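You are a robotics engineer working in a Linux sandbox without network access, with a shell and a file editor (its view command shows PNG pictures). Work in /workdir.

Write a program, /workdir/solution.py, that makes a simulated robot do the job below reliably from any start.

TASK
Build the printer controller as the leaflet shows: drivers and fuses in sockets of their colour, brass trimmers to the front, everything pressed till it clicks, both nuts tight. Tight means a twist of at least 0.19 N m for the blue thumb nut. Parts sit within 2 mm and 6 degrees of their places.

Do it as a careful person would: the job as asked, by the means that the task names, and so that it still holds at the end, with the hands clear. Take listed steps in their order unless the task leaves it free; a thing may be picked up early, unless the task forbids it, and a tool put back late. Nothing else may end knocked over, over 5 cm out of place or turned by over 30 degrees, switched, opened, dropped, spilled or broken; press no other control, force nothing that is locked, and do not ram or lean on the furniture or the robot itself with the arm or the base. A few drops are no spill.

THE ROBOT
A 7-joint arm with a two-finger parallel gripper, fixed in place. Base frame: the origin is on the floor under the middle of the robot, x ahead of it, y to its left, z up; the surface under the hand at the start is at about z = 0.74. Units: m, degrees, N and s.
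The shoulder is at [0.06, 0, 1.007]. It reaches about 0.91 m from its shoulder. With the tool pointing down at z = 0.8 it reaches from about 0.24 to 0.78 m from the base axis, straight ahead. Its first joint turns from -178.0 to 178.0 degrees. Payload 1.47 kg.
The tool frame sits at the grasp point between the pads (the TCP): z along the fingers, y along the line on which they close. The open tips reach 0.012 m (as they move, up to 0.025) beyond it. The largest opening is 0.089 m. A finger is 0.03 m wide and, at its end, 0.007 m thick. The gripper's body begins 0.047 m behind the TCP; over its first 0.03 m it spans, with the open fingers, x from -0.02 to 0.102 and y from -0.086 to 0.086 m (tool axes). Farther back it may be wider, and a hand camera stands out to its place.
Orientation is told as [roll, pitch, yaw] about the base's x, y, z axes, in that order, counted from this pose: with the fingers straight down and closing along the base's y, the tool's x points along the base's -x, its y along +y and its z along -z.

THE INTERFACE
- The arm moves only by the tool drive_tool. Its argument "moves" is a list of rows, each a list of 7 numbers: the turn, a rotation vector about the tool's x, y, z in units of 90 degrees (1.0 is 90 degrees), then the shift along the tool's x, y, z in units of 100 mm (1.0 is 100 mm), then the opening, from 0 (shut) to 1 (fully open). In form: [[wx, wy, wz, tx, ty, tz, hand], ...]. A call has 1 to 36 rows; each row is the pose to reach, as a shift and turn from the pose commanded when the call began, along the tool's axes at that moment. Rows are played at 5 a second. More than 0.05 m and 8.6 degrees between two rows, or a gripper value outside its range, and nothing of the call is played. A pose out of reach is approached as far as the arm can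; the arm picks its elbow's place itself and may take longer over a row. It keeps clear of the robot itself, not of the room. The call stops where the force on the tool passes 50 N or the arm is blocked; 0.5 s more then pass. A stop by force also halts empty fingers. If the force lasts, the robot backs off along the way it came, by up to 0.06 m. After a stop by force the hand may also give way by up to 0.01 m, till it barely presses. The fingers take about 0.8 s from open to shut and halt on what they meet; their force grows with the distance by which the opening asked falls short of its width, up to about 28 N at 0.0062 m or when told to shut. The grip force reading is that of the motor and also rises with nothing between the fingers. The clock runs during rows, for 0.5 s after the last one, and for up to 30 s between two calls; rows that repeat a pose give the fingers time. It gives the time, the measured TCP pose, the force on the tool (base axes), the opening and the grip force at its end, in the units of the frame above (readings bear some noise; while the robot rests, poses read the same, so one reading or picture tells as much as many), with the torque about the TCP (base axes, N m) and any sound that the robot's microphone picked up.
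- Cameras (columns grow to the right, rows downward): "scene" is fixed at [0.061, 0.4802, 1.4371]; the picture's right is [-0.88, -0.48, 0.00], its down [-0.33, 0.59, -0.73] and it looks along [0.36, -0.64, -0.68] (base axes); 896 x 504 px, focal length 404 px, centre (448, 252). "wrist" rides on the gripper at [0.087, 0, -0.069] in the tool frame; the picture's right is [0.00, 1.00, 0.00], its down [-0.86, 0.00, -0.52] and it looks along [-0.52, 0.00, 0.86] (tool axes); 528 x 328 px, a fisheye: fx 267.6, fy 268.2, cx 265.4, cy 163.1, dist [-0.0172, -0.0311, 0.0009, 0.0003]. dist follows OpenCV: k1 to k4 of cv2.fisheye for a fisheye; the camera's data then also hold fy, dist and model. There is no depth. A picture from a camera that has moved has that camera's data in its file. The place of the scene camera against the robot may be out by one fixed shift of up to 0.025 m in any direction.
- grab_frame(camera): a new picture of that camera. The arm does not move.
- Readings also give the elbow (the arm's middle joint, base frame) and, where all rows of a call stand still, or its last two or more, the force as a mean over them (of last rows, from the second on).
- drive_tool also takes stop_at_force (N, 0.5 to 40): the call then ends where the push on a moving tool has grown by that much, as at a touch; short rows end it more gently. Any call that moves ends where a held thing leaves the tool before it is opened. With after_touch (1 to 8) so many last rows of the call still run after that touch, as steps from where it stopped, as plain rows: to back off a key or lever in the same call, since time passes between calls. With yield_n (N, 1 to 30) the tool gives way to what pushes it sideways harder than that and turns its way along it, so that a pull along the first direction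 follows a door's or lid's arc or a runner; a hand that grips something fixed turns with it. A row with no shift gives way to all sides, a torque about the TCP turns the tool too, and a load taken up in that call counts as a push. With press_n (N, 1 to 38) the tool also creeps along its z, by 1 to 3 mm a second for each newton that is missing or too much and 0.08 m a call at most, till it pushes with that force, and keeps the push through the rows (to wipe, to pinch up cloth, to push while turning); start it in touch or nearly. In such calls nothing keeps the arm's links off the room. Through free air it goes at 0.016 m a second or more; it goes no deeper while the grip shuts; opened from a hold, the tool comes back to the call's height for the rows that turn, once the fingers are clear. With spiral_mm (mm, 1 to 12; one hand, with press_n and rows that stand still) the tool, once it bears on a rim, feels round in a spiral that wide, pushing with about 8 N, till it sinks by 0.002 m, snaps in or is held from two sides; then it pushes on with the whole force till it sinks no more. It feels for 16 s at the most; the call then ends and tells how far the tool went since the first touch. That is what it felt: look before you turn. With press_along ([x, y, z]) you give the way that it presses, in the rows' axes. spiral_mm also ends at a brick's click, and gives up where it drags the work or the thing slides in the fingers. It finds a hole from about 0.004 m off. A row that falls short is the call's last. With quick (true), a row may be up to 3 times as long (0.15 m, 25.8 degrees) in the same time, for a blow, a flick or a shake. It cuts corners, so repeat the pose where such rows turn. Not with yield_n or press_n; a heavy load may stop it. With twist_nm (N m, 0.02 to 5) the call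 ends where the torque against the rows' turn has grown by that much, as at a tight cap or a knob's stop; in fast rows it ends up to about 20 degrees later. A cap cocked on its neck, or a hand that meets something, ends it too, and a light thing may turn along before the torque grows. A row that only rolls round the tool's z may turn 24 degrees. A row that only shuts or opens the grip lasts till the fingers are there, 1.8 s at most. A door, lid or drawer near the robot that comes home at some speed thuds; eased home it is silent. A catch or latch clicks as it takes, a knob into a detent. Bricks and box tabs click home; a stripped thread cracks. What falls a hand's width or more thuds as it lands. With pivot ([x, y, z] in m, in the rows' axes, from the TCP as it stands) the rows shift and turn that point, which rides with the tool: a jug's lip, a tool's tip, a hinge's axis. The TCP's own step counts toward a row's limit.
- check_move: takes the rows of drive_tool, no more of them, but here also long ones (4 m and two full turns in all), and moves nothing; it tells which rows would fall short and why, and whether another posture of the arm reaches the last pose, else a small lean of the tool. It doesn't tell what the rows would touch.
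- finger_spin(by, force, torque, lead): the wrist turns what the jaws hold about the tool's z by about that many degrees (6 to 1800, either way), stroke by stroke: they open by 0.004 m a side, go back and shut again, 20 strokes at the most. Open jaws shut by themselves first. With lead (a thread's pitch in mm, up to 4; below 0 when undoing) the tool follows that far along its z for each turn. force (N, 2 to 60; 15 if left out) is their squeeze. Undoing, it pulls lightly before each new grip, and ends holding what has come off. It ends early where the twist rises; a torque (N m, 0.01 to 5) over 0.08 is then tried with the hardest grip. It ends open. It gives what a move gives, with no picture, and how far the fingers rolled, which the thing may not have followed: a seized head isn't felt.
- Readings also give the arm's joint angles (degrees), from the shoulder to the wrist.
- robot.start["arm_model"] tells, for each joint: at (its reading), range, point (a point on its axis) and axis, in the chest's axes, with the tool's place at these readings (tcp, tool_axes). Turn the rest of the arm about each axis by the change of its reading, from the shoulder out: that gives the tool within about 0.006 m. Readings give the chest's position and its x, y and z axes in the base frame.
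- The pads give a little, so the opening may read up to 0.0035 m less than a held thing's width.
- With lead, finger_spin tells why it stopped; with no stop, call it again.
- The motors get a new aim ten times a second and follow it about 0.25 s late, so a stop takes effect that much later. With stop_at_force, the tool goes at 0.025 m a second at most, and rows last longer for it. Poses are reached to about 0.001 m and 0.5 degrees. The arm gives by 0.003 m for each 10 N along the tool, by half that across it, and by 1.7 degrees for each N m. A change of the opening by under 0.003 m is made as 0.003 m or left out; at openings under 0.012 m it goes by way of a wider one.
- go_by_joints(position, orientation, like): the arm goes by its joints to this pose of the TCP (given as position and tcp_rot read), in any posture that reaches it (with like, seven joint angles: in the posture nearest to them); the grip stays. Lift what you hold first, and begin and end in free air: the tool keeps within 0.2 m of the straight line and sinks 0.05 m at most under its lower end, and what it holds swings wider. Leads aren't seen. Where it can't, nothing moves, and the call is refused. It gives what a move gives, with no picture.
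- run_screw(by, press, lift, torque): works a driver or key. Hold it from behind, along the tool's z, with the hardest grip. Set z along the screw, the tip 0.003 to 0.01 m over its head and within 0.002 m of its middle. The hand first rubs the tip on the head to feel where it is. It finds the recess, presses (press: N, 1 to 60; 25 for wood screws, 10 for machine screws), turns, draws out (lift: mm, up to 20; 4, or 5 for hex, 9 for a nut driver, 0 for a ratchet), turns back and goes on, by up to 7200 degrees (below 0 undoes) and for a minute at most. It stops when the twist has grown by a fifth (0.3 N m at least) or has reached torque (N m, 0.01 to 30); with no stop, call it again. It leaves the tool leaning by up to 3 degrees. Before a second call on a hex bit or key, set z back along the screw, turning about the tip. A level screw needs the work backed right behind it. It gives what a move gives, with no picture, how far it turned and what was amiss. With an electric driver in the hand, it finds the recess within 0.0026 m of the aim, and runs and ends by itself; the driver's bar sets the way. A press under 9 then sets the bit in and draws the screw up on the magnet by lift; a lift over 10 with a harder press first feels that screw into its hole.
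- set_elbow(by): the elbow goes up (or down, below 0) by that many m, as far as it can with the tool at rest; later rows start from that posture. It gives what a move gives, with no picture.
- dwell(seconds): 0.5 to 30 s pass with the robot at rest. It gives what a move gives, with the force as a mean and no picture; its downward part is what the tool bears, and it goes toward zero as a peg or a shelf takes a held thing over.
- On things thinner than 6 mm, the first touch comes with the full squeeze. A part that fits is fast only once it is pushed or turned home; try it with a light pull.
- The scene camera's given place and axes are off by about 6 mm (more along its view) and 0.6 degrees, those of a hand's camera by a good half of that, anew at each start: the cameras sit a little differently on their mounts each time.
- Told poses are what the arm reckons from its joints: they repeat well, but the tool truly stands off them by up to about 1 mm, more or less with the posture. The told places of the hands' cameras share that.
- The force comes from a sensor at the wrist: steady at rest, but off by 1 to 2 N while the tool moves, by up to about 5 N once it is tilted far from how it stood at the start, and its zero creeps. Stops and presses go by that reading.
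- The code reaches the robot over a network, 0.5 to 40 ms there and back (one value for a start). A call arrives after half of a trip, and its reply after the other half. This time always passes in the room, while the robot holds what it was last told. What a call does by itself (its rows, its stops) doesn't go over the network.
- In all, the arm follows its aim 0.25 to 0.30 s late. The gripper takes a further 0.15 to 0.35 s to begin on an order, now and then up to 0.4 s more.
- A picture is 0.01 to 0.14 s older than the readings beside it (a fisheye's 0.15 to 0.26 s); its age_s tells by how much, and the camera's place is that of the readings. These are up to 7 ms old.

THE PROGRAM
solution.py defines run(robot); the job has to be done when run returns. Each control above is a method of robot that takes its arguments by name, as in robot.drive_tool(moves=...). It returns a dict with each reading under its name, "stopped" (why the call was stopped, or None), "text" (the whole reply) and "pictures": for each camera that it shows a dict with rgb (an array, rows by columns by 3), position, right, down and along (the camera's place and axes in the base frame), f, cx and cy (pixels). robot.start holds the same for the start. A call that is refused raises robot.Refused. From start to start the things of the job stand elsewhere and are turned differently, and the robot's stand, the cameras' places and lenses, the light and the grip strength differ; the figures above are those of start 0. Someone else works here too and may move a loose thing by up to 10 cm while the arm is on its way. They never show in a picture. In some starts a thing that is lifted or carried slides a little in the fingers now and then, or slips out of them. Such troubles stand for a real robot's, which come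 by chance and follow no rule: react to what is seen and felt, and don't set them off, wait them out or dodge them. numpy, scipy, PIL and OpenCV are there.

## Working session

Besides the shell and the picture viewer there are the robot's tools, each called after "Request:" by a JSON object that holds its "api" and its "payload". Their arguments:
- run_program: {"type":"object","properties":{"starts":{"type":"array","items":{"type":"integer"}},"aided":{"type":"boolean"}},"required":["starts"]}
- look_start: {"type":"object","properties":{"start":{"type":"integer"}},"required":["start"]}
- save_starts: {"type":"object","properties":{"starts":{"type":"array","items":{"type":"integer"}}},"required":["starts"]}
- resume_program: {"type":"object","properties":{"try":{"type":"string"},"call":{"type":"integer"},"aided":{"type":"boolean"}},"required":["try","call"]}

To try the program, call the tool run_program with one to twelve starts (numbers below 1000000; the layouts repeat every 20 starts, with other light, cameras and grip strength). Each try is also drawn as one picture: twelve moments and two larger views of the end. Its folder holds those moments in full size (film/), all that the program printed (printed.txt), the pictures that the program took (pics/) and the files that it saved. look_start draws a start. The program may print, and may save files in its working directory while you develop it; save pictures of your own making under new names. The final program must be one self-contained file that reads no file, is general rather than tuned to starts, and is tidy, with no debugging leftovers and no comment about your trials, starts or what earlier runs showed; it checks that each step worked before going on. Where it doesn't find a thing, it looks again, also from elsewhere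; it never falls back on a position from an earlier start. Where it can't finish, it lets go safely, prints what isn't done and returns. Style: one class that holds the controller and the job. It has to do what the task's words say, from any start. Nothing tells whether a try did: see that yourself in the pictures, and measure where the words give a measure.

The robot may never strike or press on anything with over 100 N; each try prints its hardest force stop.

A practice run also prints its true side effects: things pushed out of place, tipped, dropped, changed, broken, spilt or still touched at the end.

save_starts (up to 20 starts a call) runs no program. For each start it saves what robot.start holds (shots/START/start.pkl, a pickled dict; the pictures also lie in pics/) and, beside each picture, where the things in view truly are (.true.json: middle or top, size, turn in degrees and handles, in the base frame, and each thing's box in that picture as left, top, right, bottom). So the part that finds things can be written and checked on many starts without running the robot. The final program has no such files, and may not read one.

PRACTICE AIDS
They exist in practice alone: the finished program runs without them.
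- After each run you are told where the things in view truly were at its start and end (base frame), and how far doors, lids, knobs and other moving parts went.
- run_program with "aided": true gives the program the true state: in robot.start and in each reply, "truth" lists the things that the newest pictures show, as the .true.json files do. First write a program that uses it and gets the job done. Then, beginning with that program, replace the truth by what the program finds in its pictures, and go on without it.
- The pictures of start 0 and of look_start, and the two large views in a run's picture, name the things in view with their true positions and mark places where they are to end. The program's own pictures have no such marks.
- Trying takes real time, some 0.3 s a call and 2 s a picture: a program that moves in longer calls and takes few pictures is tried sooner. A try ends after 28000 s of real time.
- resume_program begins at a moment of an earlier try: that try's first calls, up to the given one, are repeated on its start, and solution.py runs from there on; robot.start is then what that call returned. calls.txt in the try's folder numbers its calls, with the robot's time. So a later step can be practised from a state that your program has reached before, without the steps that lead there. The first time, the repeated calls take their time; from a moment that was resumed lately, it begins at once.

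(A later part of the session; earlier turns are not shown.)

View /workdir/v/w0.png

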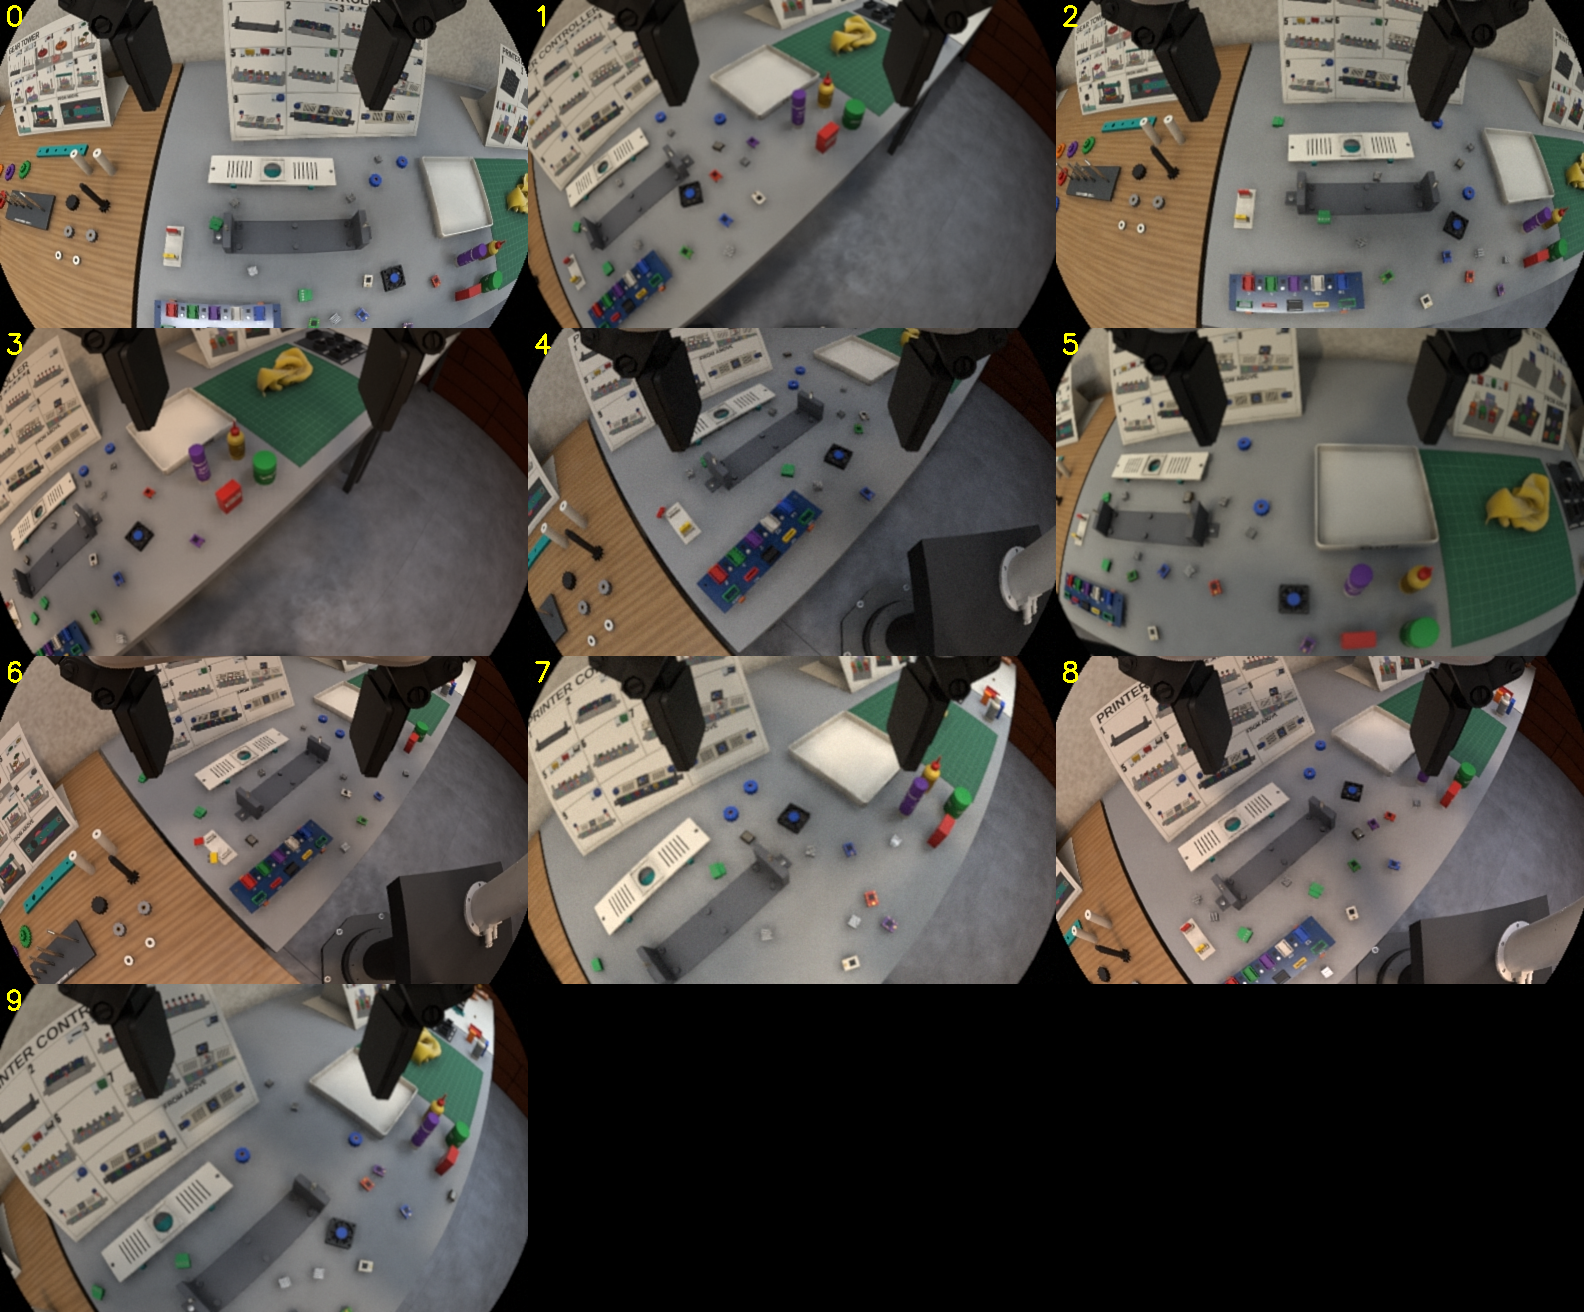

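View /workdir/v/w10.png

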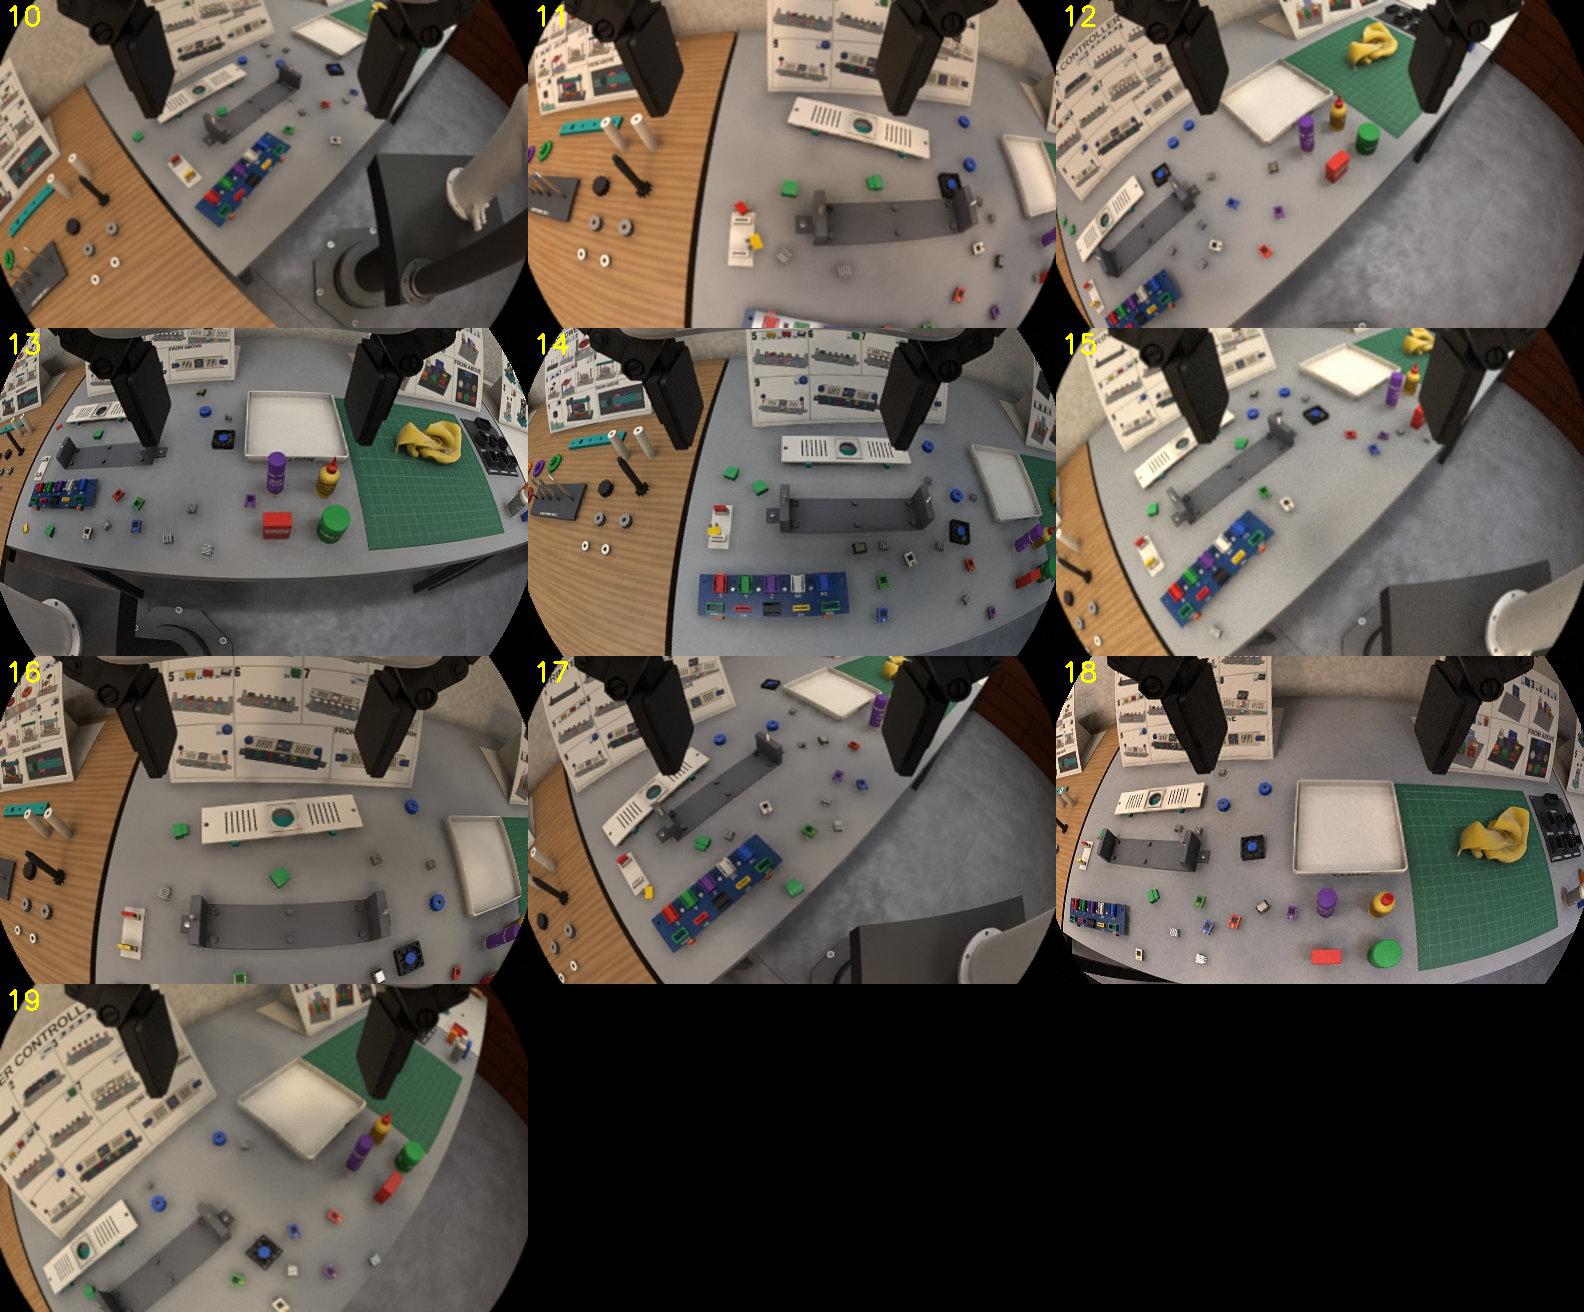

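```bash
cd /workdir; python3 - <<'E'
import json,pickle
for s in range(20):
    th={}
    for c in ('scene','wrist'):
        for t in json.load(open(f'/workdir/shots/{s}/pics/000_{c}.true.json'))['things']:
            th[(t['name'],tuple(t['centre']))]=t
    print('--',s,len(th))
    print('; '.join(f"{t['name'].replace(' stepper driver','D').replace('small heat sink','HS').replace('controller ','').replace('green terminal block','TB')} {t['centre'][0]:.3f},{t['centre'][1]:.3f},{t['centre'][2]:.3f} y{t['yaw']:.0f}"+(f" T{t['tilt']}" if t['tilt'] else '') for t in th.values()))
E
```

```text
-- 0 16
cover 0.545,0.011,0.756 y-92; board 0.279,0.102,0.757 y-88; redD 0.311,-0.287,0.746 y-70; greenD 0.274,-0.049,0.746 y-100; purpleD 0.239,-0.215,0.746 y168; whiteD 0.336,-0.143,0.746 y-100; blueD 0.279,-0.130,0.746 y-49; HS 0.490,-0.131,0.746 y117; HS 0.574,-0.206,0.746 y21; HS 0.484,0.078,0.746 y-46; HS 0.279,-0.083,0.746 y38; HS 0.365,0.045,0.746 y-71; radio module 0.221,-0.070,0.747 y-20; red fuse 0.425,0.180,0.755 y-90; yellow fuse 0.381,0.180,0.755 y-90; TB 0.444,0.108,0.747 y69 T95
-- 1 16
cover 0.527,0.458,0.756 y-48; board 0.282,0.339,0.757 y-43; redD 0.515,0.199,0.746 y-43; greenD 0.377,0.233,0.746 y-25; purpleD 0.586,0.139,0.746 y-41; whiteD 0.475,0.121,0.746 y132; blueD 0.434,0.172,0.746 y-36; HS 0.379,0.327,0.746 y-15; HS 0.383,0.162,0.746 y161; HS 0.495,0.403,0.746 y-130; HS 0.614,0.313,0.746 y-126; HS 0.545,0.150,0.746 y-127; radio module 0.577,0.203,0.747 y64; red fuse 0.315,0.499,0.755 y-45; yellow fuse 0.284,0.467,0.755 y-45; TB 0.392,0.497,0.745 y-90 T90
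-- 2 16
cover 0.521,0.096,0.756 y-88; board 0.264,0.191,0.757 y-87; redD 0.268,-0.095,0.746 y-101; greenD 0.287,0.053,0.746 y-151; purpleD 0.229,-0.164,0.746 y-80; whiteD 0.240,-0.009,0.746 y-69; blueD 0.309,-0.054,0.746 y-90; HS 0.307,-0.123,0.746 y-179; HS 0.528,-0.163,0.746 y-62; HS 0.345,0.090,0.746 y-159; HS 0.284,-0.187,0.746 y84; HS 0.461,0.054,0.746 y-14; radio module 0.487,-0.121,0.747 y-45; red fuse 0.425,0.280,0.755 y-90; yellow fuse 0.381,0.280,0.755 y-90; TB 0.585,0.237,0.745 y173 T90
-- 3 16
cover 0.479,0.510,0.756 y-45; board 0.192,0.389,0.757 y-48; redD 0.532,0.226,0.746 y-28; greenD 0.296,0.292,0.746 y-47; purpleD 0.443,0.124,0.746 y-31; whiteD 0.396,0.313,0.746 y-65; blueD 0.369,0.254,0.746 y-51; HS 0.454,0.449,0.746 y-3; HS 0.526,0.332,0.746 y140; HS 0.554,0.383,0.746 y107; HS 0.596,0.329,0.746 y-67; HS 0.271,0.238,0.746 y-176; radio module 0.366,0.516,0.747 y69; red fuse 0.244,0.569,0.755 y-45; yellow fuse 0.213,0.538,0.755 y-45; TB 0.249,0.462,0.745 y-30 T90
-- 4 16
cover 0.422,0.556,0.756 y-50; board 0.152,0.459,0.757 y-42; redD 0.438,0.203,0.746 y-17; greenD 0.384,0.291,0.746 y88; purpleD 0.403,0.144,0.746 y-31; whiteD 0.422,0.272,0.746 y-78; blueD 0.241,0.298,0.746 y-48; HS 0.256,0.377,0.746 y3; HS 0.283,0.590,0.746 y30; HS 0.430,0.455,0.746 y-33; HS 0.511,0.302,0.746 y-23; HS 0.425,0.319,0.746 y44; radio module 0.666,0.428,0.747 y120; red fuse 0.207,0.626,0.747 y166 T116; yellow fuse 0.177,0.573,0.755 y-45; TB 0.287,0.423,0.745 y-100 T90
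-- 5 16
cover 0.594,0.098,0.756 y-93; board 0.318,0.197,0.757 y-91; redD 0.382,-0.070,0.746 y-68; greenD 0.381,0.087,0.746 y-152; purpleD 0.310,-0.199,0.746 y-117; whiteD 0.297,0.029,0.746 y-70; blueD 0.398,0.021,0.746 y-121; HS 0.417,0.084,0.746 y-98; HS 0.403,-0.027,0.746 y-39; HS 0.520,-0.065,0.746 y-18; HS 0.468,-0.115,0.746 y-120; HS 0.531,0.156,0.746 y-159; radio module 0.528,0.003,0.747 y-2; red fuse 0.475,0.280,0.755 y-90; yellow fuse 0.431,0.280,0.755 y-90; TB 0.526,0.216,0.745 y109 T90
-- 6 16
cover 0.448,0.515,0.756 y-48; board 0.193,0.436,0.757 y-47; redD 0.418,0.229,0.746 y-16; greenD 0.281,0.276,0.746 y147; purpleD 0.514,0.222,0.746 y-51; whiteD 0.348,0.298,0.746 y-25; blueD 0.342,0.223,0.746 y-53; HS 0.414,0.125,0.746 y83; HS 0.560,0.368,0.746 y-117; HS 0.223,0.322,0.746 y128; HS 0.402,0.476,0.746 y34; HS 0.394,0.295,0.746 y-132; radio module 0.240,0.493,0.747 y-134; red fuse 0.235,0.590,0.745 y97 T80; yellow fuse 0.206,0.562,0.745 y7 T77; TB 0.397,0.748,0.745 y67 T90
-- 7 16
cover 0.479,0.505,0.756 y-42; board 0.204,0.373,0.757 y-41; redD 0.453,0.172,0.746 y-80; greenD 0.308,0.292,0.746 y-29; purpleD 0.414,0.149,0.746 y-42; whiteD 0.365,0.207,0.746 y-165; blueD 0.530,0.197,0.746 y-74; HS 0.422,0.200,0.746 y147; HS 0.529,0.256,0.746 y-10; HS 0.271,0.399,0.746 y-129; HS 0.407,0.317,0.746 y7; HS 0.542,0.120,0.746 y46; radio module 0.551,0.350,0.747 y-128; red fuse 0.279,0.534,0.755 y-45; yellow fuse 0.238,0.528,0.745 y123 T87; TB 0.315,0.594,0.745 y30 T90
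-- 8 16
cover 0.339,0.548,0.756 y-48; board 0.087,0.453,0.757 y-48; redD 0.362,0.250,0.746 y-29; greenD 0.263,0.326,0.746 y-58; purpleD 0.344,0.285,0.746 y-63; whiteD 0.179,0.334,0.746 y-73; blueD 0.262,0.255,0.746 y-18; HS 0.084,0.374,0.746 y37; HS 0.191,0.596,0.746 y-16; HS 0.233,0.440,0.746 y-127; HS 0.164,0.559,0.746 y99; HS 0.395,0.187,0.746 y78; radio module 0.324,0.316,0.747 y-144; red fuse 0.138,0.605,0.755 y-45; yellow fuse 0.107,0.573,0.755 y-45; TB 0.218,0.392,0.745 y63 T90
-- 9 16
cover 0.420,0.490,0.756 y-45; board 0.207,0.349,0.757 y-45; redD 0.484,0.177,0.746 y127; greenD 0.284,0.228,0.746 y113; purpleD 0.508,0.150,0.746 y-32; whiteD 0.354,0.198,0.746 y-15; blueD 0.432,0.114,0.746 y-63; HS 0.202,0.267,0.746 y-68; HS 0.340,0.315,0.746 y108; HS 0.350,0.268,0.746 y-11; HS 0.640,0.286,0.746 y-15; HS 0.701,0.331,0.746 y-44; radio module 0.451,0.000,0.747 y142; red fuse 0.244,0.499,0.755 y-45; yellow fuse 0.255,0.431,0.743 y118 T90; TB 0.366,0.457,0.745 y-81 T90
-- 10 16
cover 0.325,0.587,0.756 y-50; board 0.108,0.474,0.757 y-38; redD 0.286,0.307,0.746 y-10; greenD 0.212,0.392,0.746 y-18; purpleD 0.281,0.203,0.746 y-14; whiteD 0.187,0.300,0.746 y-7; blueD 0.332,0.228,0.746 y-16; HS 0.262,0.361,0.746 y112; HS 0.470,0.428,0.746 y-179; HS 0.304,0.254,0.746 y19; HS 0.303,0.383,0.746 y77; HS 0.493,0.381,0.746 y141; radio module 0.515,0.437,0.747 y47; red fuse 0.138,0.605,0.755 y-45; yellow fuse 0.107,0.573,0.755 y-45; TB 0.203,0.707,0.745 y149 T90
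-- 11 16
cover 0.626,0.004,0.756 y-107; board 0.315,0.078,0.757 y-102; redD 0.352,-0.110,0.746 y-122; greenD 0.313,-0.055,0.746 y-90; purpleD 0.303,-0.186,0.746 y-70; whiteD 0.415,-0.159,0.746 y5; blueD 0.289,-0.107,0.746 y-122; HS 0.326,-0.317,0.746 y-163; HS 0.429,0.126,0.746 y136; HS 0.459,-0.207,0.746 y0; HS 0.409,0.055,0.746 y98; HS 0.490,-0.186,0.746 y-126; radio module 0.384,-0.205,0.747 y161; red fuse 0.495,0.181,0.745 y-141 T81; yellow fuse 0.446,0.164,0.747 y22 T109; TB 0.530,0.000,0.745 y5 T90
-- 12 16
cover 0.396,0.540,0.756 y-42; board 0.239,0.415,0.757 y-47; redD 0.375,0.188,0.746 y-44; greenD 0.210,0.334,0.746 y-60; purpleD 0.440,0.170,0.746 y-72; whiteD 0.379,0.270,0.746 y-8; blueD 0.454,0.250,0.746 y-22; HS 0.136,0.395,0.746 y-22; HS 0.347,0.292,0.746 y60; HS 0.363,0.355,0.746 y66; HS 0.506,0.302,0.746 y-76; HS 0.413,0.303,0.746 y53; radio module 0.523,0.185,0.747 y-166; red fuse 0.244,0.569,0.755 y-45; yellow fuse 0.213,0.538,0.755 y-45; TB 0.369,0.735,0.745 y84 T90
-- 13 16
cover 0.557,0.046,0.756 y-94; board 0.325,0.064,0.757 y-88; redD 0.326,-0.090,0.746 y-123; greenD 0.310,-0.135,0.746 y65; purpleD 0.316,-0.322,0.746 y-97; whiteD 0.251,-0.044,0.746 y-93; blueD 0.269,-0.141,0.746 y-88; HS 0.235,-0.262,0.746 y-14; HS 0.303,-0.231,0.746 y85; HS 0.504,-0.273,0.746 y90; HS 0.250,-0.200,0.746 y-81; HS 0.268,-0.081,0.746 y48; radio module 0.594,-0.204,0.747 y-19; red fuse 0.535,0.197,0.743 y127 T90; yellow fuse 0.244,0.160,0.743 y37 T90; TB 0.248,0.062,0.745 y-107 T90
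-- 14 16
cover 0.594,0.025,0.756 y-90; board 0.349,0.149,0.757 y-88; redD 0.374,-0.166,0.746 y-80; greenD 0.365,-0.004,0.746 y-82; purpleD 0.281,-0.204,0.746 y-82; whiteD 0.394,-0.051,0.746 y-72; blueD 0.317,0.000,0.746 y-92; HS 0.411,-0.111,0.746 y-111; HS 0.317,-0.147,0.746 y34; HS 0.500,-0.218,0.746 y-112; HS 0.535,-0.121,0.746 y62; HS 0.419,-0.012,0.746 y-99; radio module 0.417,0.027,0.747 y96; red fuse 0.475,0.230,0.755 y-90; yellow fuse 0.446,0.239,0.747 y-77 T90; TB 0.520,0.174,0.745 y-58 T90
-- 15 16
cover 0.418,0.581,0.756 y-43; board 0.181,0.461,0.757 y-39; redD 0.434,0.255,0.746 y3; greenD 0.310,0.400,0.746 y-62; purpleD 0.433,0.192,0.746 y-23; whiteD 0.288,0.361,0.746 y-56; blueD 0.399,0.216,0.746 y-76; HS 0.432,0.102,0.746 y-37; HS 0.089,0.451,0.746 y75; HS 0.447,0.157,0.746 y-56; HS 0.500,0.394,0.746 y-178; HS 0.541,0.342,0.746 y160; radio module 0.564,0.456,0.747 y177; red fuse 0.209,0.605,0.755 y-45; yellow fuse 0.177,0.573,0.755 y-45; TB 0.415,0.457,0.745 y81 T90
-- 16 16
cover 0.624,0.029,0.756 y-84; board 0.327,0.158,0.757 y-101; redD 0.362,-0.223,0.746 y-97; greenD 0.405,0.085,0.746 y-83; purpleD 0.312,-0.144,0.746 y-49; whiteD 0.311,-0.038,0.746 y-77; blueD 0.288,0.016,0.746 y-85; HS 0.316,-0.226,0.746 y156; HS 0.511,0.187,0.746 y-20; HS 0.266,-0.196,0.746 y121; HS 0.558,-0.103,0.746 y108; HS 0.543,-0.200,0.746 y96; radio module 0.394,-0.085,0.747 y-162; red fuse 0.475,0.230,0.755 y-90; yellow fuse 0.431,0.230,0.755 y-90; TB 0.607,0.177,0.745 y-163 T90
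-- 17 16
cover 0.376,0.548,0.756 y-38; board 0.206,0.409,0.757 y-46; redD 0.493,0.183,0.746 y-38; greenD 0.305,0.279,0.746 y-34; purpleD 0.414,0.224,0.746 y67; whiteD 0.345,0.345,0.746 y-64; blueD 0.395,0.185,0.746 y-79; HS 0.491,0.285,0.746 y-81; HS 0.603,0.302,0.746 y151; HS 0.360,0.249,0.746 y63; HS 0.297,0.398,0.746 y160; HS 0.313,0.235,0.746 y-179; radio module 0.505,0.244,0.747 y18; red fuse 0.244,0.569,0.755 y-45; yellow fuse 0.199,0.518,0.744 y12 T96; TB 0.218,0.303,0.745 y-56 T90
-- 18 16
cover 0.590,-0.009,0.756 y-86; board 0.323,0.091,0.757 y-84; redD 0.365,-0.223,0.746 y-105; greenD 0.392,-0.160,0.746 y-104; purpleD 0.384,-0.310,0.746 y-94; whiteD 0.279,-0.049,0.746 y-87; blueD 0.351,-0.179,0.746 y-114; HS 0.520,-0.131,0.746 y90; HS 0.526,-0.086,0.746 y-96; HS 0.333,-0.121,0.746 y98; HS 0.298,-0.172,0.746 y176; HS 0.660,-0.150,0.746 y166; radio module 0.391,-0.266,0.747 y131; red fuse 0.475,0.180,0.755 y-90; yellow fuse 0.431,0.180,0.755 y-90; TB 0.391,-0.063,0.745 y-150 T90
-- 19 16
cover 0.394,0.503,0.756 y-47; board 0.209,0.348,0.757 y-40; redD 0.476,0.096,0.746 y-44; greenD 0.382,0.241,0.746 y-23; purpleD 0.391,0.108,0.746 y-48; whiteD 0.345,0.180,0.746 y-51; blueD 0.456,0.159,0.746 y-73; HS 0.526,0.397,0.746 y-30; HS 0.299,0.198,0.746 y-49; HS 0.397,0.163,0.746 y180; HS 0.402,0.037,0.746 y114; HS 0.604,0.236,0.746 y-173; radio module 0.269,0.390,0.747 y-98; red fuse 0.267,0.487,0.745 y-61 T87; yellow fuse 0.213,0.467,0.755 y-45; TB 0.119,0.330,0.745 y166 T90
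```

Request:
{"api": "look_start", "payload": {"start": 11}}

```text
clock: 0.0
position: [0.4449, 0.1249, 1.0068]
tcp_rot: [0.0, 0.1, 0.0]
ft_force: [0.0, 0.0, 0.0]
torque: [0.0, 0.0, 0.0]
finger_gap: 0.0888
grasp_force: 0.1
joint angles: [80.2, -25.1, -53.5, 123.9, -20.9, 72.9, -144.1]
elbow: [0.0851, -0.1019, 1.286]
chest position: [0.0, -0.0, 1.007]
chest axes: [[1.0, 0.0004, 0.0], [-0.0004, 1.0, 0.0], [0.0, 0.0, 1.0]]
pictures: runs/002_start11/pics/000_scene.png, runs/002_start11/pics/000_wrist.png
```

```bash
cd /workdir
python3 - <<'E'
import pickle,numpy as np
st=pickle.load(open('/workdir/shots/0/start.pkl','rb'))
c=st['pictures']['scene']
def ray(u,v): return c['along']+c['right']*(u-c['cx'])/c['f']+c['down']*(v-c['cy'])/c['f']
def hit(u,v,ax,val):
    r=ray(u,v); return c['position']+r*(val-c['position'][ax])/r[ax]
bl=hit(315,290,2,.74);br=hit(408,196,2,.74);print(bl,br)
print(hit(226,175,1,bl[1]),hit(353,99,1,br[1]))
E
cat > base.py <<'E'
import numpy as np, pickle, time
from scipy.spatial.transform import Rotation as Rot
R0=np.diag([-1.,1,-1])
def rpy(r,p,y): return Rot.from_euler('xyz',[r,p,y],degrees=True).as_matrix()@R0
class B:
    def __init__(s,robot):
        s.r=robot; s.take(robot.start); s.hand=1.0; s.shots=[]
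    def take(s,o):
        s.o=o; s.p=np.array(o['position']); s.R=rpy(*o['tcp_rot']); return o
    def rows(s,p,R,hand,step=0.04,ang=8):
        d=s.R.T@(np.array(p)-s.p); w=Rot.from_matrix(s.R.T@R).as_rotvec(degrees=True)
        n=max(1,int(np.ceil(max(np.linalg.norm(d)/step,np.linalg.norm(w)/ang))))
        return [[*(w*k/n/90),*(d*k/n*10),hand] for k in range(1,n+1)]
    def go(s,p,R=None,hand=None,step=0.04,**kw):
        R=s.R if R is None else R
        if hand is not None: s.hand=hand
        rows=s.rows(p,R,s.hand,step)
        t=time.time()
        o=s.take(s.r.drive_tool(moves=[[float(x) for x in r] for r in rows],**kw))
        print('go',np.round(p,4),'->',o['position'],o['tcp_rot'],'F',o['ft_force'],'T',o['torque'],'gap',o['finger_gap'],o['grasp_force'],o['stopped'],'t',o['clock'],list(o.get('pictures',{})),round(time.time()-t,2))
        return o
    def snap(s,name,cam='wrist'):
        o=s.r.grab_frame(camera=cam)
        s.shots.append(dict(name=name,pic=dict(o['pictures'][cam]),p=s.p,R=s.R,gap=s.o['finger_gap']))
        return o
    def save(s):
        pickle.dump(s.shots,open('shots.pkl','wb'))
E
cat base.py > solution.py; cat >> solution.py <<'E'
def run(robot):
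    b=B(robot)
    CAM=np.array([0.087,0,-0.069]); AL=np.array([-0.517,0,0.856])
    def look(name,target,dist,R):
        c=np.array(target)-dist*(R@AL)
        o=b.go(c-R@CAM,R)
        print(o['text'])
        o=b.snap(name)
        print(o['text'])
    for y in (0.03,-0.06,-0.14,-0.22):
        for x,z in ((0.735,0.925),(0.695,0.86),(0.655,0.795)):
            look('leaf',[x,y,z],0.17,rpy(0,-22,0))
    b.save()
E
```

```text
[0.63184231 0.08271414 0.74      ] [ 0.64991486 -0.33681307  0.74      ]
[0.79174432 0.08271414 0.99905948] [ 0.80484777 -0.33681307  1.00236619]
```

```bash
cd /workdir; cat base.py > solution.py; cat >> solution.py <<'E'
def run(robot):
    b=B(robot)
    CAM=np.array([0.087,0,-0.069]); AL=np.array([-0.517,0,0.856])
    def look(name,target,dist,R,v=False):
        c=np.array(target)-dist*(R@AL)
        o=b.go(c-R@CAM,R)
        if v: print(o['text'])
        o=b.snap(name)
        if v: print(o['text'])
    first=True
    for y in (0.025,-0.075,-0.18,-0.28):
        for f in (0.68,0.40,0.13):
            look('leaf',[0.64+0.16*f,y,0.74+0.26*f],0.155,rpy(0,-27,0),first); first=False
    b.go([0.5,-0.2,0.95],rpy(0,0,0))
    b.save()
E
```

```text
(no output)
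```

Request:
{"api": "run_program", "payload": {"starts": [0]}}

```text
start 0: the program ran to its end; ended at 18 s after 25 calls; force stops 0; side effects: none; picture: runs/003_start0/film.png
truly, at the start (base frame, m): controller cover middle [0.545, 0.011, 0.756], turned -92.0 degrees; controller board middle [0.279, 0.102, 0.757], turned -88.0 degrees; red stepper driver middle [0.311, -0.287, 0.746], turned -70.0 degrees; green stepper driver middle [0.274, -0.049, 0.746], turned -100.0 degrees; purple stepper driver middle [0.239, -0.215, 0.746], turned 168.0 degrees; white stepper driver middle [0.336, -0.143, 0.746], turned -100.0 degrees; blue stepper driver middle [0.279, -0.13, 0.746], turned -49.0 degrees; small heat sink middle [0.49, -0.131, 0.746], turned 117.0 degrees; small heat sink middle [0.574, -0.206, 0.746], turned 21.0 degrees; small heat sink middle [0.484, 0.078, 0.746], turned -46.0 degrees; small heat sink middle [0.279, -0.083, 0.746], turned 38.0 degrees; small heat sink middle [0.365, 0.045, 0.746], turned -71.0 degrees; radio module middle [0.221, -0.07, 0.747], turned -20.0 degrees; red fuse middle [0.425, 0.18, 0.755], turned -90.0 degrees; yellow fuse middle [0.381, 0.18, 0.755], turned -90.0 degrees; green terminal block middle [0.444, 0.108, 0.747], turned 69.0 degrees
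truly, at the end (base frame, m): controller cover middle [0.545, 0.011, 0.756], turned -92.0 degrees; controller board middle [0.279, 0.102, 0.757], turned -88.0 degrees; red stepper driver middle [0.311, -0.287, 0.746], turned -70.0 degrees; green stepper driver middle [0.274, -0.049, 0.746], turned -100.0 degrees; purple stepper driver middle [0.239, -0.215, 0.746], turned 168.0 degrees; white stepper driver middle [0.336, -0.143, 0.746], turned -100.0 degrees; blue stepper driver middle [0.279, -0.13, 0.746], turned -49.0 degrees; small heat sink middle [0.49, -0.131, 0.746], turned 117.0 degrees; small heat sink middle [0.574, -0.206, 0.746], turned 21.0 degrees; small heat sink middle [0.484, 0.078, 0.746], turned -46.0 degrees; small heat sink middle [0.279, -0.083, 0.746], turned 38.0 degrees; small heat sink middle [0.365, 0.045, 0.746], turned -71.0 degrees; radio module middle [0.221, -0.07, 0.747], turned -20.0 degrees; red fuse middle [0.425, 0.18, 0.755], turned -90.0 degrees; yellow fuse middle [0.381, 0.18, 0.755], turned -90.0 degrees; green terminal block middle [0.444, 0.108, 0.747], turned 69.0 degrees
go [0.726  0.025  0.9767] -> [0.726, 0.0248, 0.9775] [0.1, -26.8, 0.1] F [1.1, -2.5, -0.4] T [0.33, 0.08, 0.19] gap 0.0888 0.0 None t 2.4 [] 2.61
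clock: 2.4
position: [0.726, 0.0248, 0.9775]
tcp_rot: [0.1, -26.8, 0.1]
ft_force: [1.1, -2.5, -0.4]
torque: [0.33, 0.08, 0.19]
finger_gap: 0.0888
grasp_force: 0.0
joint angles: [128.4, -42.8, -108.8, 94.9, -57.6, 50.6, -144.9]
elbow: [0.2299, -0.1348, 1.211]
joints allow a turn about the tool's z of: [350.0, -30.0]
chest position: [0.0001, 0.0, 1.0072]
chest axes: [[1.0, 0.0, 0.0], [0.0, 1.0, 0.0], [0.0, 0.0, 1.0]]
taken
go [0.6812 0.025  0.9039] -> [0.6815, 0.025, 0.9033] [0.0, -27.1, 0.0] F [1.0, -2.6, -0.4] T [0.33, 0.1, 0.18] gap 0.0888 0.0 None t 3.5 [] 0.32
go [0.638  0.025  0.8337] -> [0.638, 0.0254, 0.8327] [0.0, -27.1, 0.0] F [1.0, -2.2, -0.6] T [0.29, 0.1, 0.17] gap 0.0888 0.0 None t 4.7 [] 0.3
go [ 0.726  -0.075   0.9767] -> [0.726, -0.0745, 0.9769] [0.2, -26.9, 0.1] F [1.0, -2.3, -1.0] T [0.32, 0.05, 0.18] gap 0.0888 0.0 None t 6.2 [] 0.42
go [ 0.6812 -0.075   0.9039] -> [0.6813, -0.0768, 0.904] [-0.3, -27.1, -0.3] F [1.1, -2.5, -1.1] T [0.31, 0.07, 0.18] gap 0.0888 0.0 None t 7.3 [] 0.27
go [ 0.638  -0.075   0.8337] -> [0.6379, -0.0745, 0.8335] [-0.3, -27.0, 0.2] F [0.9, -2.5, -0.8] T [0.31, 0.06, 0.18] gap 0.0888 0.1 None t 8.6 [] 0.34
go [ 0.726  -0.18    0.9767] -> [0.7262, -0.1802, 0.976] [0.4, -26.8, 0.0] F [0.7, -2.4, -0.9] T [0.31, 0.01, 0.17] gap 0.0888 0.1 None t 10.2 [] 0.38
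go [ 0.6812 -0.18    0.9039] -> [0.6814, -0.1801, 0.9039] [0.1, -27.0, 0.1] F [0.7, -2.6, -0.9] T [0.34, 0.03, 0.19] gap 0.0888 0.0 None t 11.3 [] 0.29
go [ 0.638  -0.18    0.8337] -> [0.6387, -0.1799, 0.8336] [-0.1, -27.3, -0.1] F [1.0, -2.1, -0.3] T [0.28, 0.1, 0.16] gap 0.0888 0.0 None t 12.5 [] 0.28
go [ 0.726  -0.28    0.9767] -> [0.7254, -0.2808, 0.9771] [0.1, -26.8, -0.2] F [1.6, -2.0, -0.3] T [0.28, 0.18, 0.16] gap 0.0888 0.1 None t 14.0 [] 0.46
go [ 0.6812 -0.28    0.9039] -> [0.6813, -0.2795, 0.904] [-0.1, -27.3, 0.1] F [0.7, -2.6, -0.8] T [0.33, 0.03, 0.19] gap 0.0888 0.1 None t 15.2 [] 0.29
go [ 0.638  -0.28    0.8337] -> [0.6382, -0.2799, 0.8334] [-0.1, -27.1, 0.1] F [0.9, -2.0, -0.9] T [0.27, 0.05, 0.15] gap 0.0888 0.1 None t 16.3 [] 0.25
go [ 0.5  -0.2   0.95] -> [0.5004, -0.2004, 0.9504] [-0.2, 0.3, 0.1] F [0.1, -0.2, -0.2] T [0.01, 0.0, 0.0] gap 0.0888 0.2 None t 18.1 [] 0.42
```

```bash
cd /workdir; ls -R runs/003_start0 | head -50; head -5 runs/003_start0/calls.txt; cat > vw.py <<'E'
import cv2,numpy as np,pickle,sys
def undist(pic,f=420,W=760,H=560,flip=True):
    K=np.array([[pic['f'],0,pic['cx']],[0,pic['fy'],pic['cy']],[0,0,1]])
    s=-1 if flip else 1
    P=np.array([[s*f,0,W/2],[0,s*f,H/2],[0,0,1.]])
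    m1,m2=cv2.fisheye.initUndistortRectifyMap(K,np.array(pic['dist']),np.eye(3),P,(W,H),cv2.CV_32FC1)
    return cv2.remap(np.ascontiguousarray(pic['rgb'][...,::-1]),m1,m2,cv2.INTER_CUBIC)
def grid(ims,n):
    ims=list(ims)
    while len(ims)%n: ims.append(np.zeros_like(ims[0]))
    return np.vstack([np.hstack(ims[i:i+n]) for i in range(0,len(ims),n)])
E
python3 - <<'E'
from vw import *
sh=pickle.load(open('runs/003_start0/shots.pkl','rb'))
print(sh[0]['pic'].keys())
ims=[undist(s['pic'],f=700,W=560,H=460) for s in sh]
cv2.imwrite('v/a.png',grid([ims[3*j+i] for i in range(3) for j in range(4)],4))
E
```

```text
runs/003_start0:
calls.txt
film
film.png
pics
printed.txt
shots.pkl
solution.py

runs/003_start0/film:
00_0s.png
01_0s.png
02_6s.png
03_6s.png
04_6s.png
05_11s.png
06_11s.png
07_18s.png
08_18s.png
09_18s.png
10_18s.png
11_18s.png

runs/003_start0/pics:
000_scene.json
000_scene.png
000_wrist.json
000_wrist.png
002_wrist.json
002_wrist.png
004_wrist.json
004_wrist.png
006_wrist.json
006_wrist.png
009_wrist.json
009_wrist.png
011_wrist.json
011_wrist.png
013_wrist.json
013_wrist.png
015_wrist.json
015_wrist.png
018_wrist.json
018_wrist.png
020_wrist.json
020_wrist.png
022_wrist.json
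022_wrist.png
024_wrist.json
024_wrist.png
1 2.4 s drive_tool
2 2.4 s grab_frame
3 3.5 s drive_tool
4 3.5 s grab_frame
5 4.7 s drive_tool
dict_keys(['position', 'right', 'down', 'along', 'f', 'cx', 'cy', 'fy', 'dist', 'model', 'age_s', 'rgb'])
```

View /workdir/v/a.png

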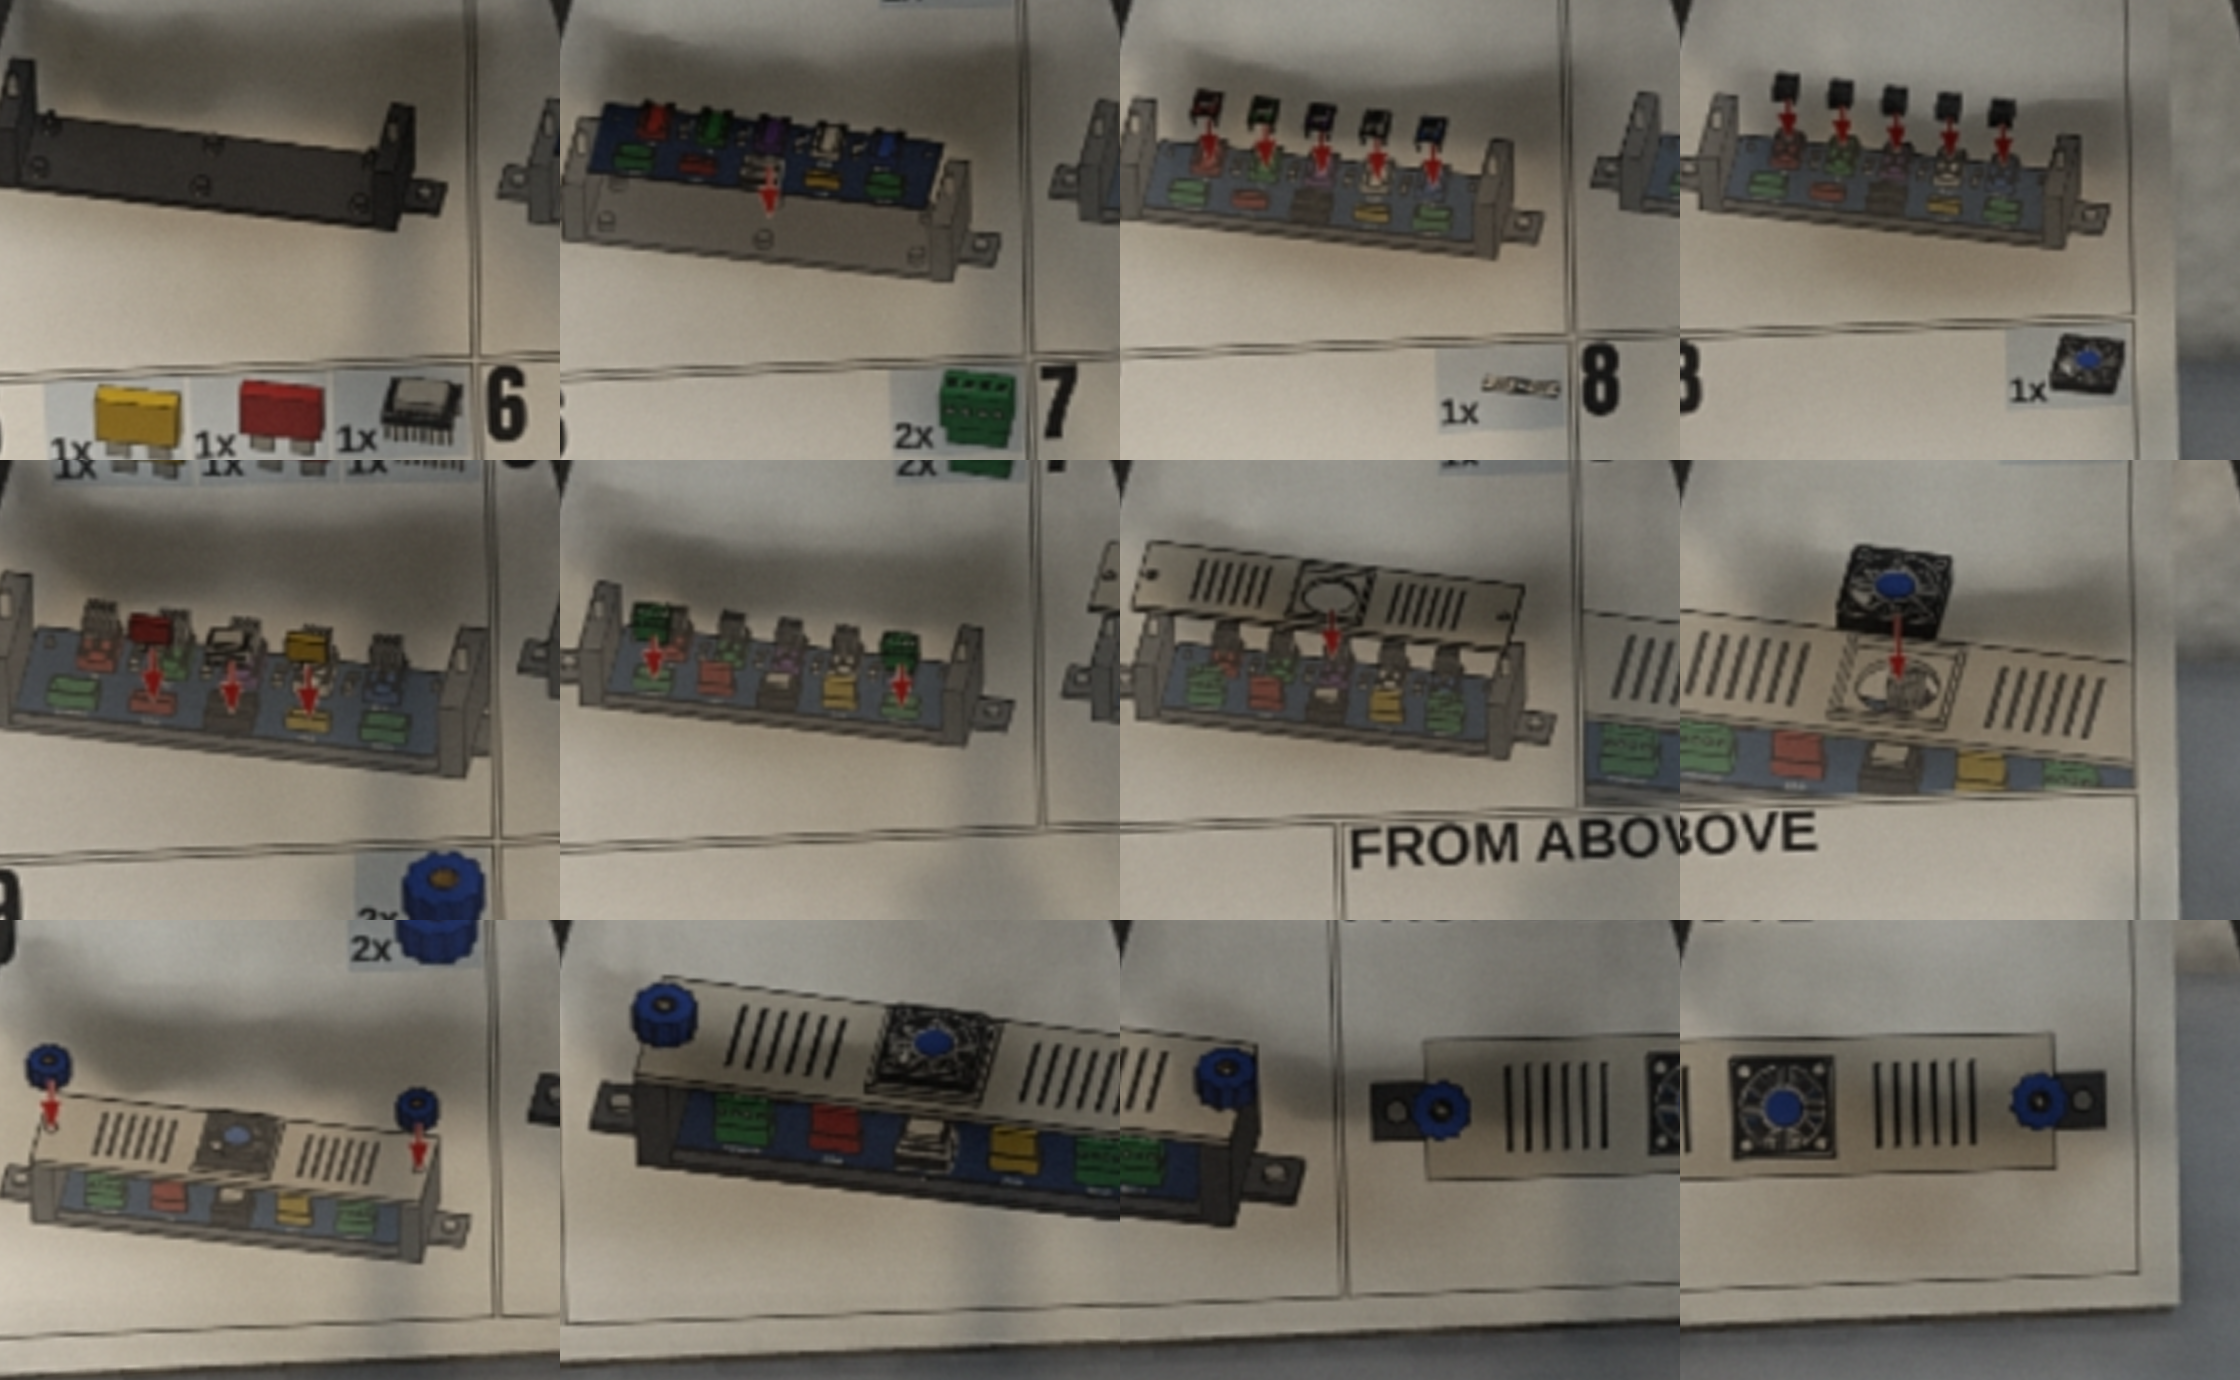

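```bash
cd /workdir
sed -i "s/,list(o.get('pictures',{})),round(time.time()-t,2))/)/; s/        print('go'/        if getattr(s,'v',True): print('go'/" base.py
cat base.py > solution.py; cat >> solution.py <<'E'
def run(robot):
    b=B(robot); b.v=False
    CAM=np.array([0.087,0,-0.069]); AL=np.array([-0.517,0,0.856])
    def look(name,target,R,d=np.array([0.025,0,0.028])):
        # target at tool coords d
        p=np.array(target)-R@d
        if np.linalg.norm(p[:2]-b.p[:2])>0.08: b.go([b.p[0],b.p[1],max(b.p[2],0.84)]); b.go([p[0],p[1],0.84],R)
        b.go(p,R); b.go(p,R)
        b.snap(name); b.shots[-1]['target']=target
    b.go([0.42,0,0.9])
    T=dict(red=[0.311,-0.287,0.75],white=[0.336,-0.143,0.75],hs=[0.365,0.045,0.75],radio=[0.221,-0.07,0.75],tb=[0.444,0.108,0.75],tb2=[0.325,-0.033,0.75],fuse=[0.425,0.18,0.755],fan=[0.33,-0.195,0.75],nut=[0.525,-0.185,0.75])
    for n,t in T.items():
        for yaw in (0,90,-90) if n!='red' else (0,90):
            d=np.array([0.025,0,0.028 if n not in('tb','fuse','hs') else 0.055])
            if n=='radio' and yaw==0: continue
            look(n,t,rpy(0,0,yaw),d)
    for y in (0.16,0.10,0.04):
        look('board',[0.279,y,0.76],rpy(0,0,0),np.array([0.04,0,0.04]))
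    for y in (0.11,0.01,-0.09):
        look('cover',[0.545,y,0.76],rpy(0,0,0),np.array([0.04,0,0.045]))
    for y in (0.09,-0.01,-0.12):
        look('base',[0.42,y,0.76],rpy(0,0,0),np.array([0.04,0,0.06]))
    b.save()
E
python3 - <<'E'
import pickle,numpy as np,cv2
st=pickle.load(open('/workdir/shots/0/start.pkl','rb'))
c=st['pictures']['scene']
def ray(u,v): return c['along']+c['right']*(u-c['cx'])/c['f']+c['down']*(v-c['cy'])/c['f']
def hit(u,v,ax,val):
    r=ray(u,v); return c['position']+r*(val-c['position'][ax])/r[ax]
for n,(u,v) in dict(tb2=(866,775),fan=(956,618),nut=(722,538),white=(922,660),s1=(619,797),s2=(805,580)).items(): print(n,hit(210+u/3.5,80+v/3.5,2,.75 if n[0]!='s' else .79))
E
```

```text
tb2 [ 0.32426334 -0.03861703  0.75      ]
fan [ 0.33631959 -0.19702176  0.75      ]
nut [ 0.52803111 -0.19108572  0.75      ]
white [ 0.33877686 -0.14778132  0.75      ]
s1 [0.42790366 0.07660795 0.79      ]
s2 [ 0.42717062 -0.14179146  0.79      ]
```

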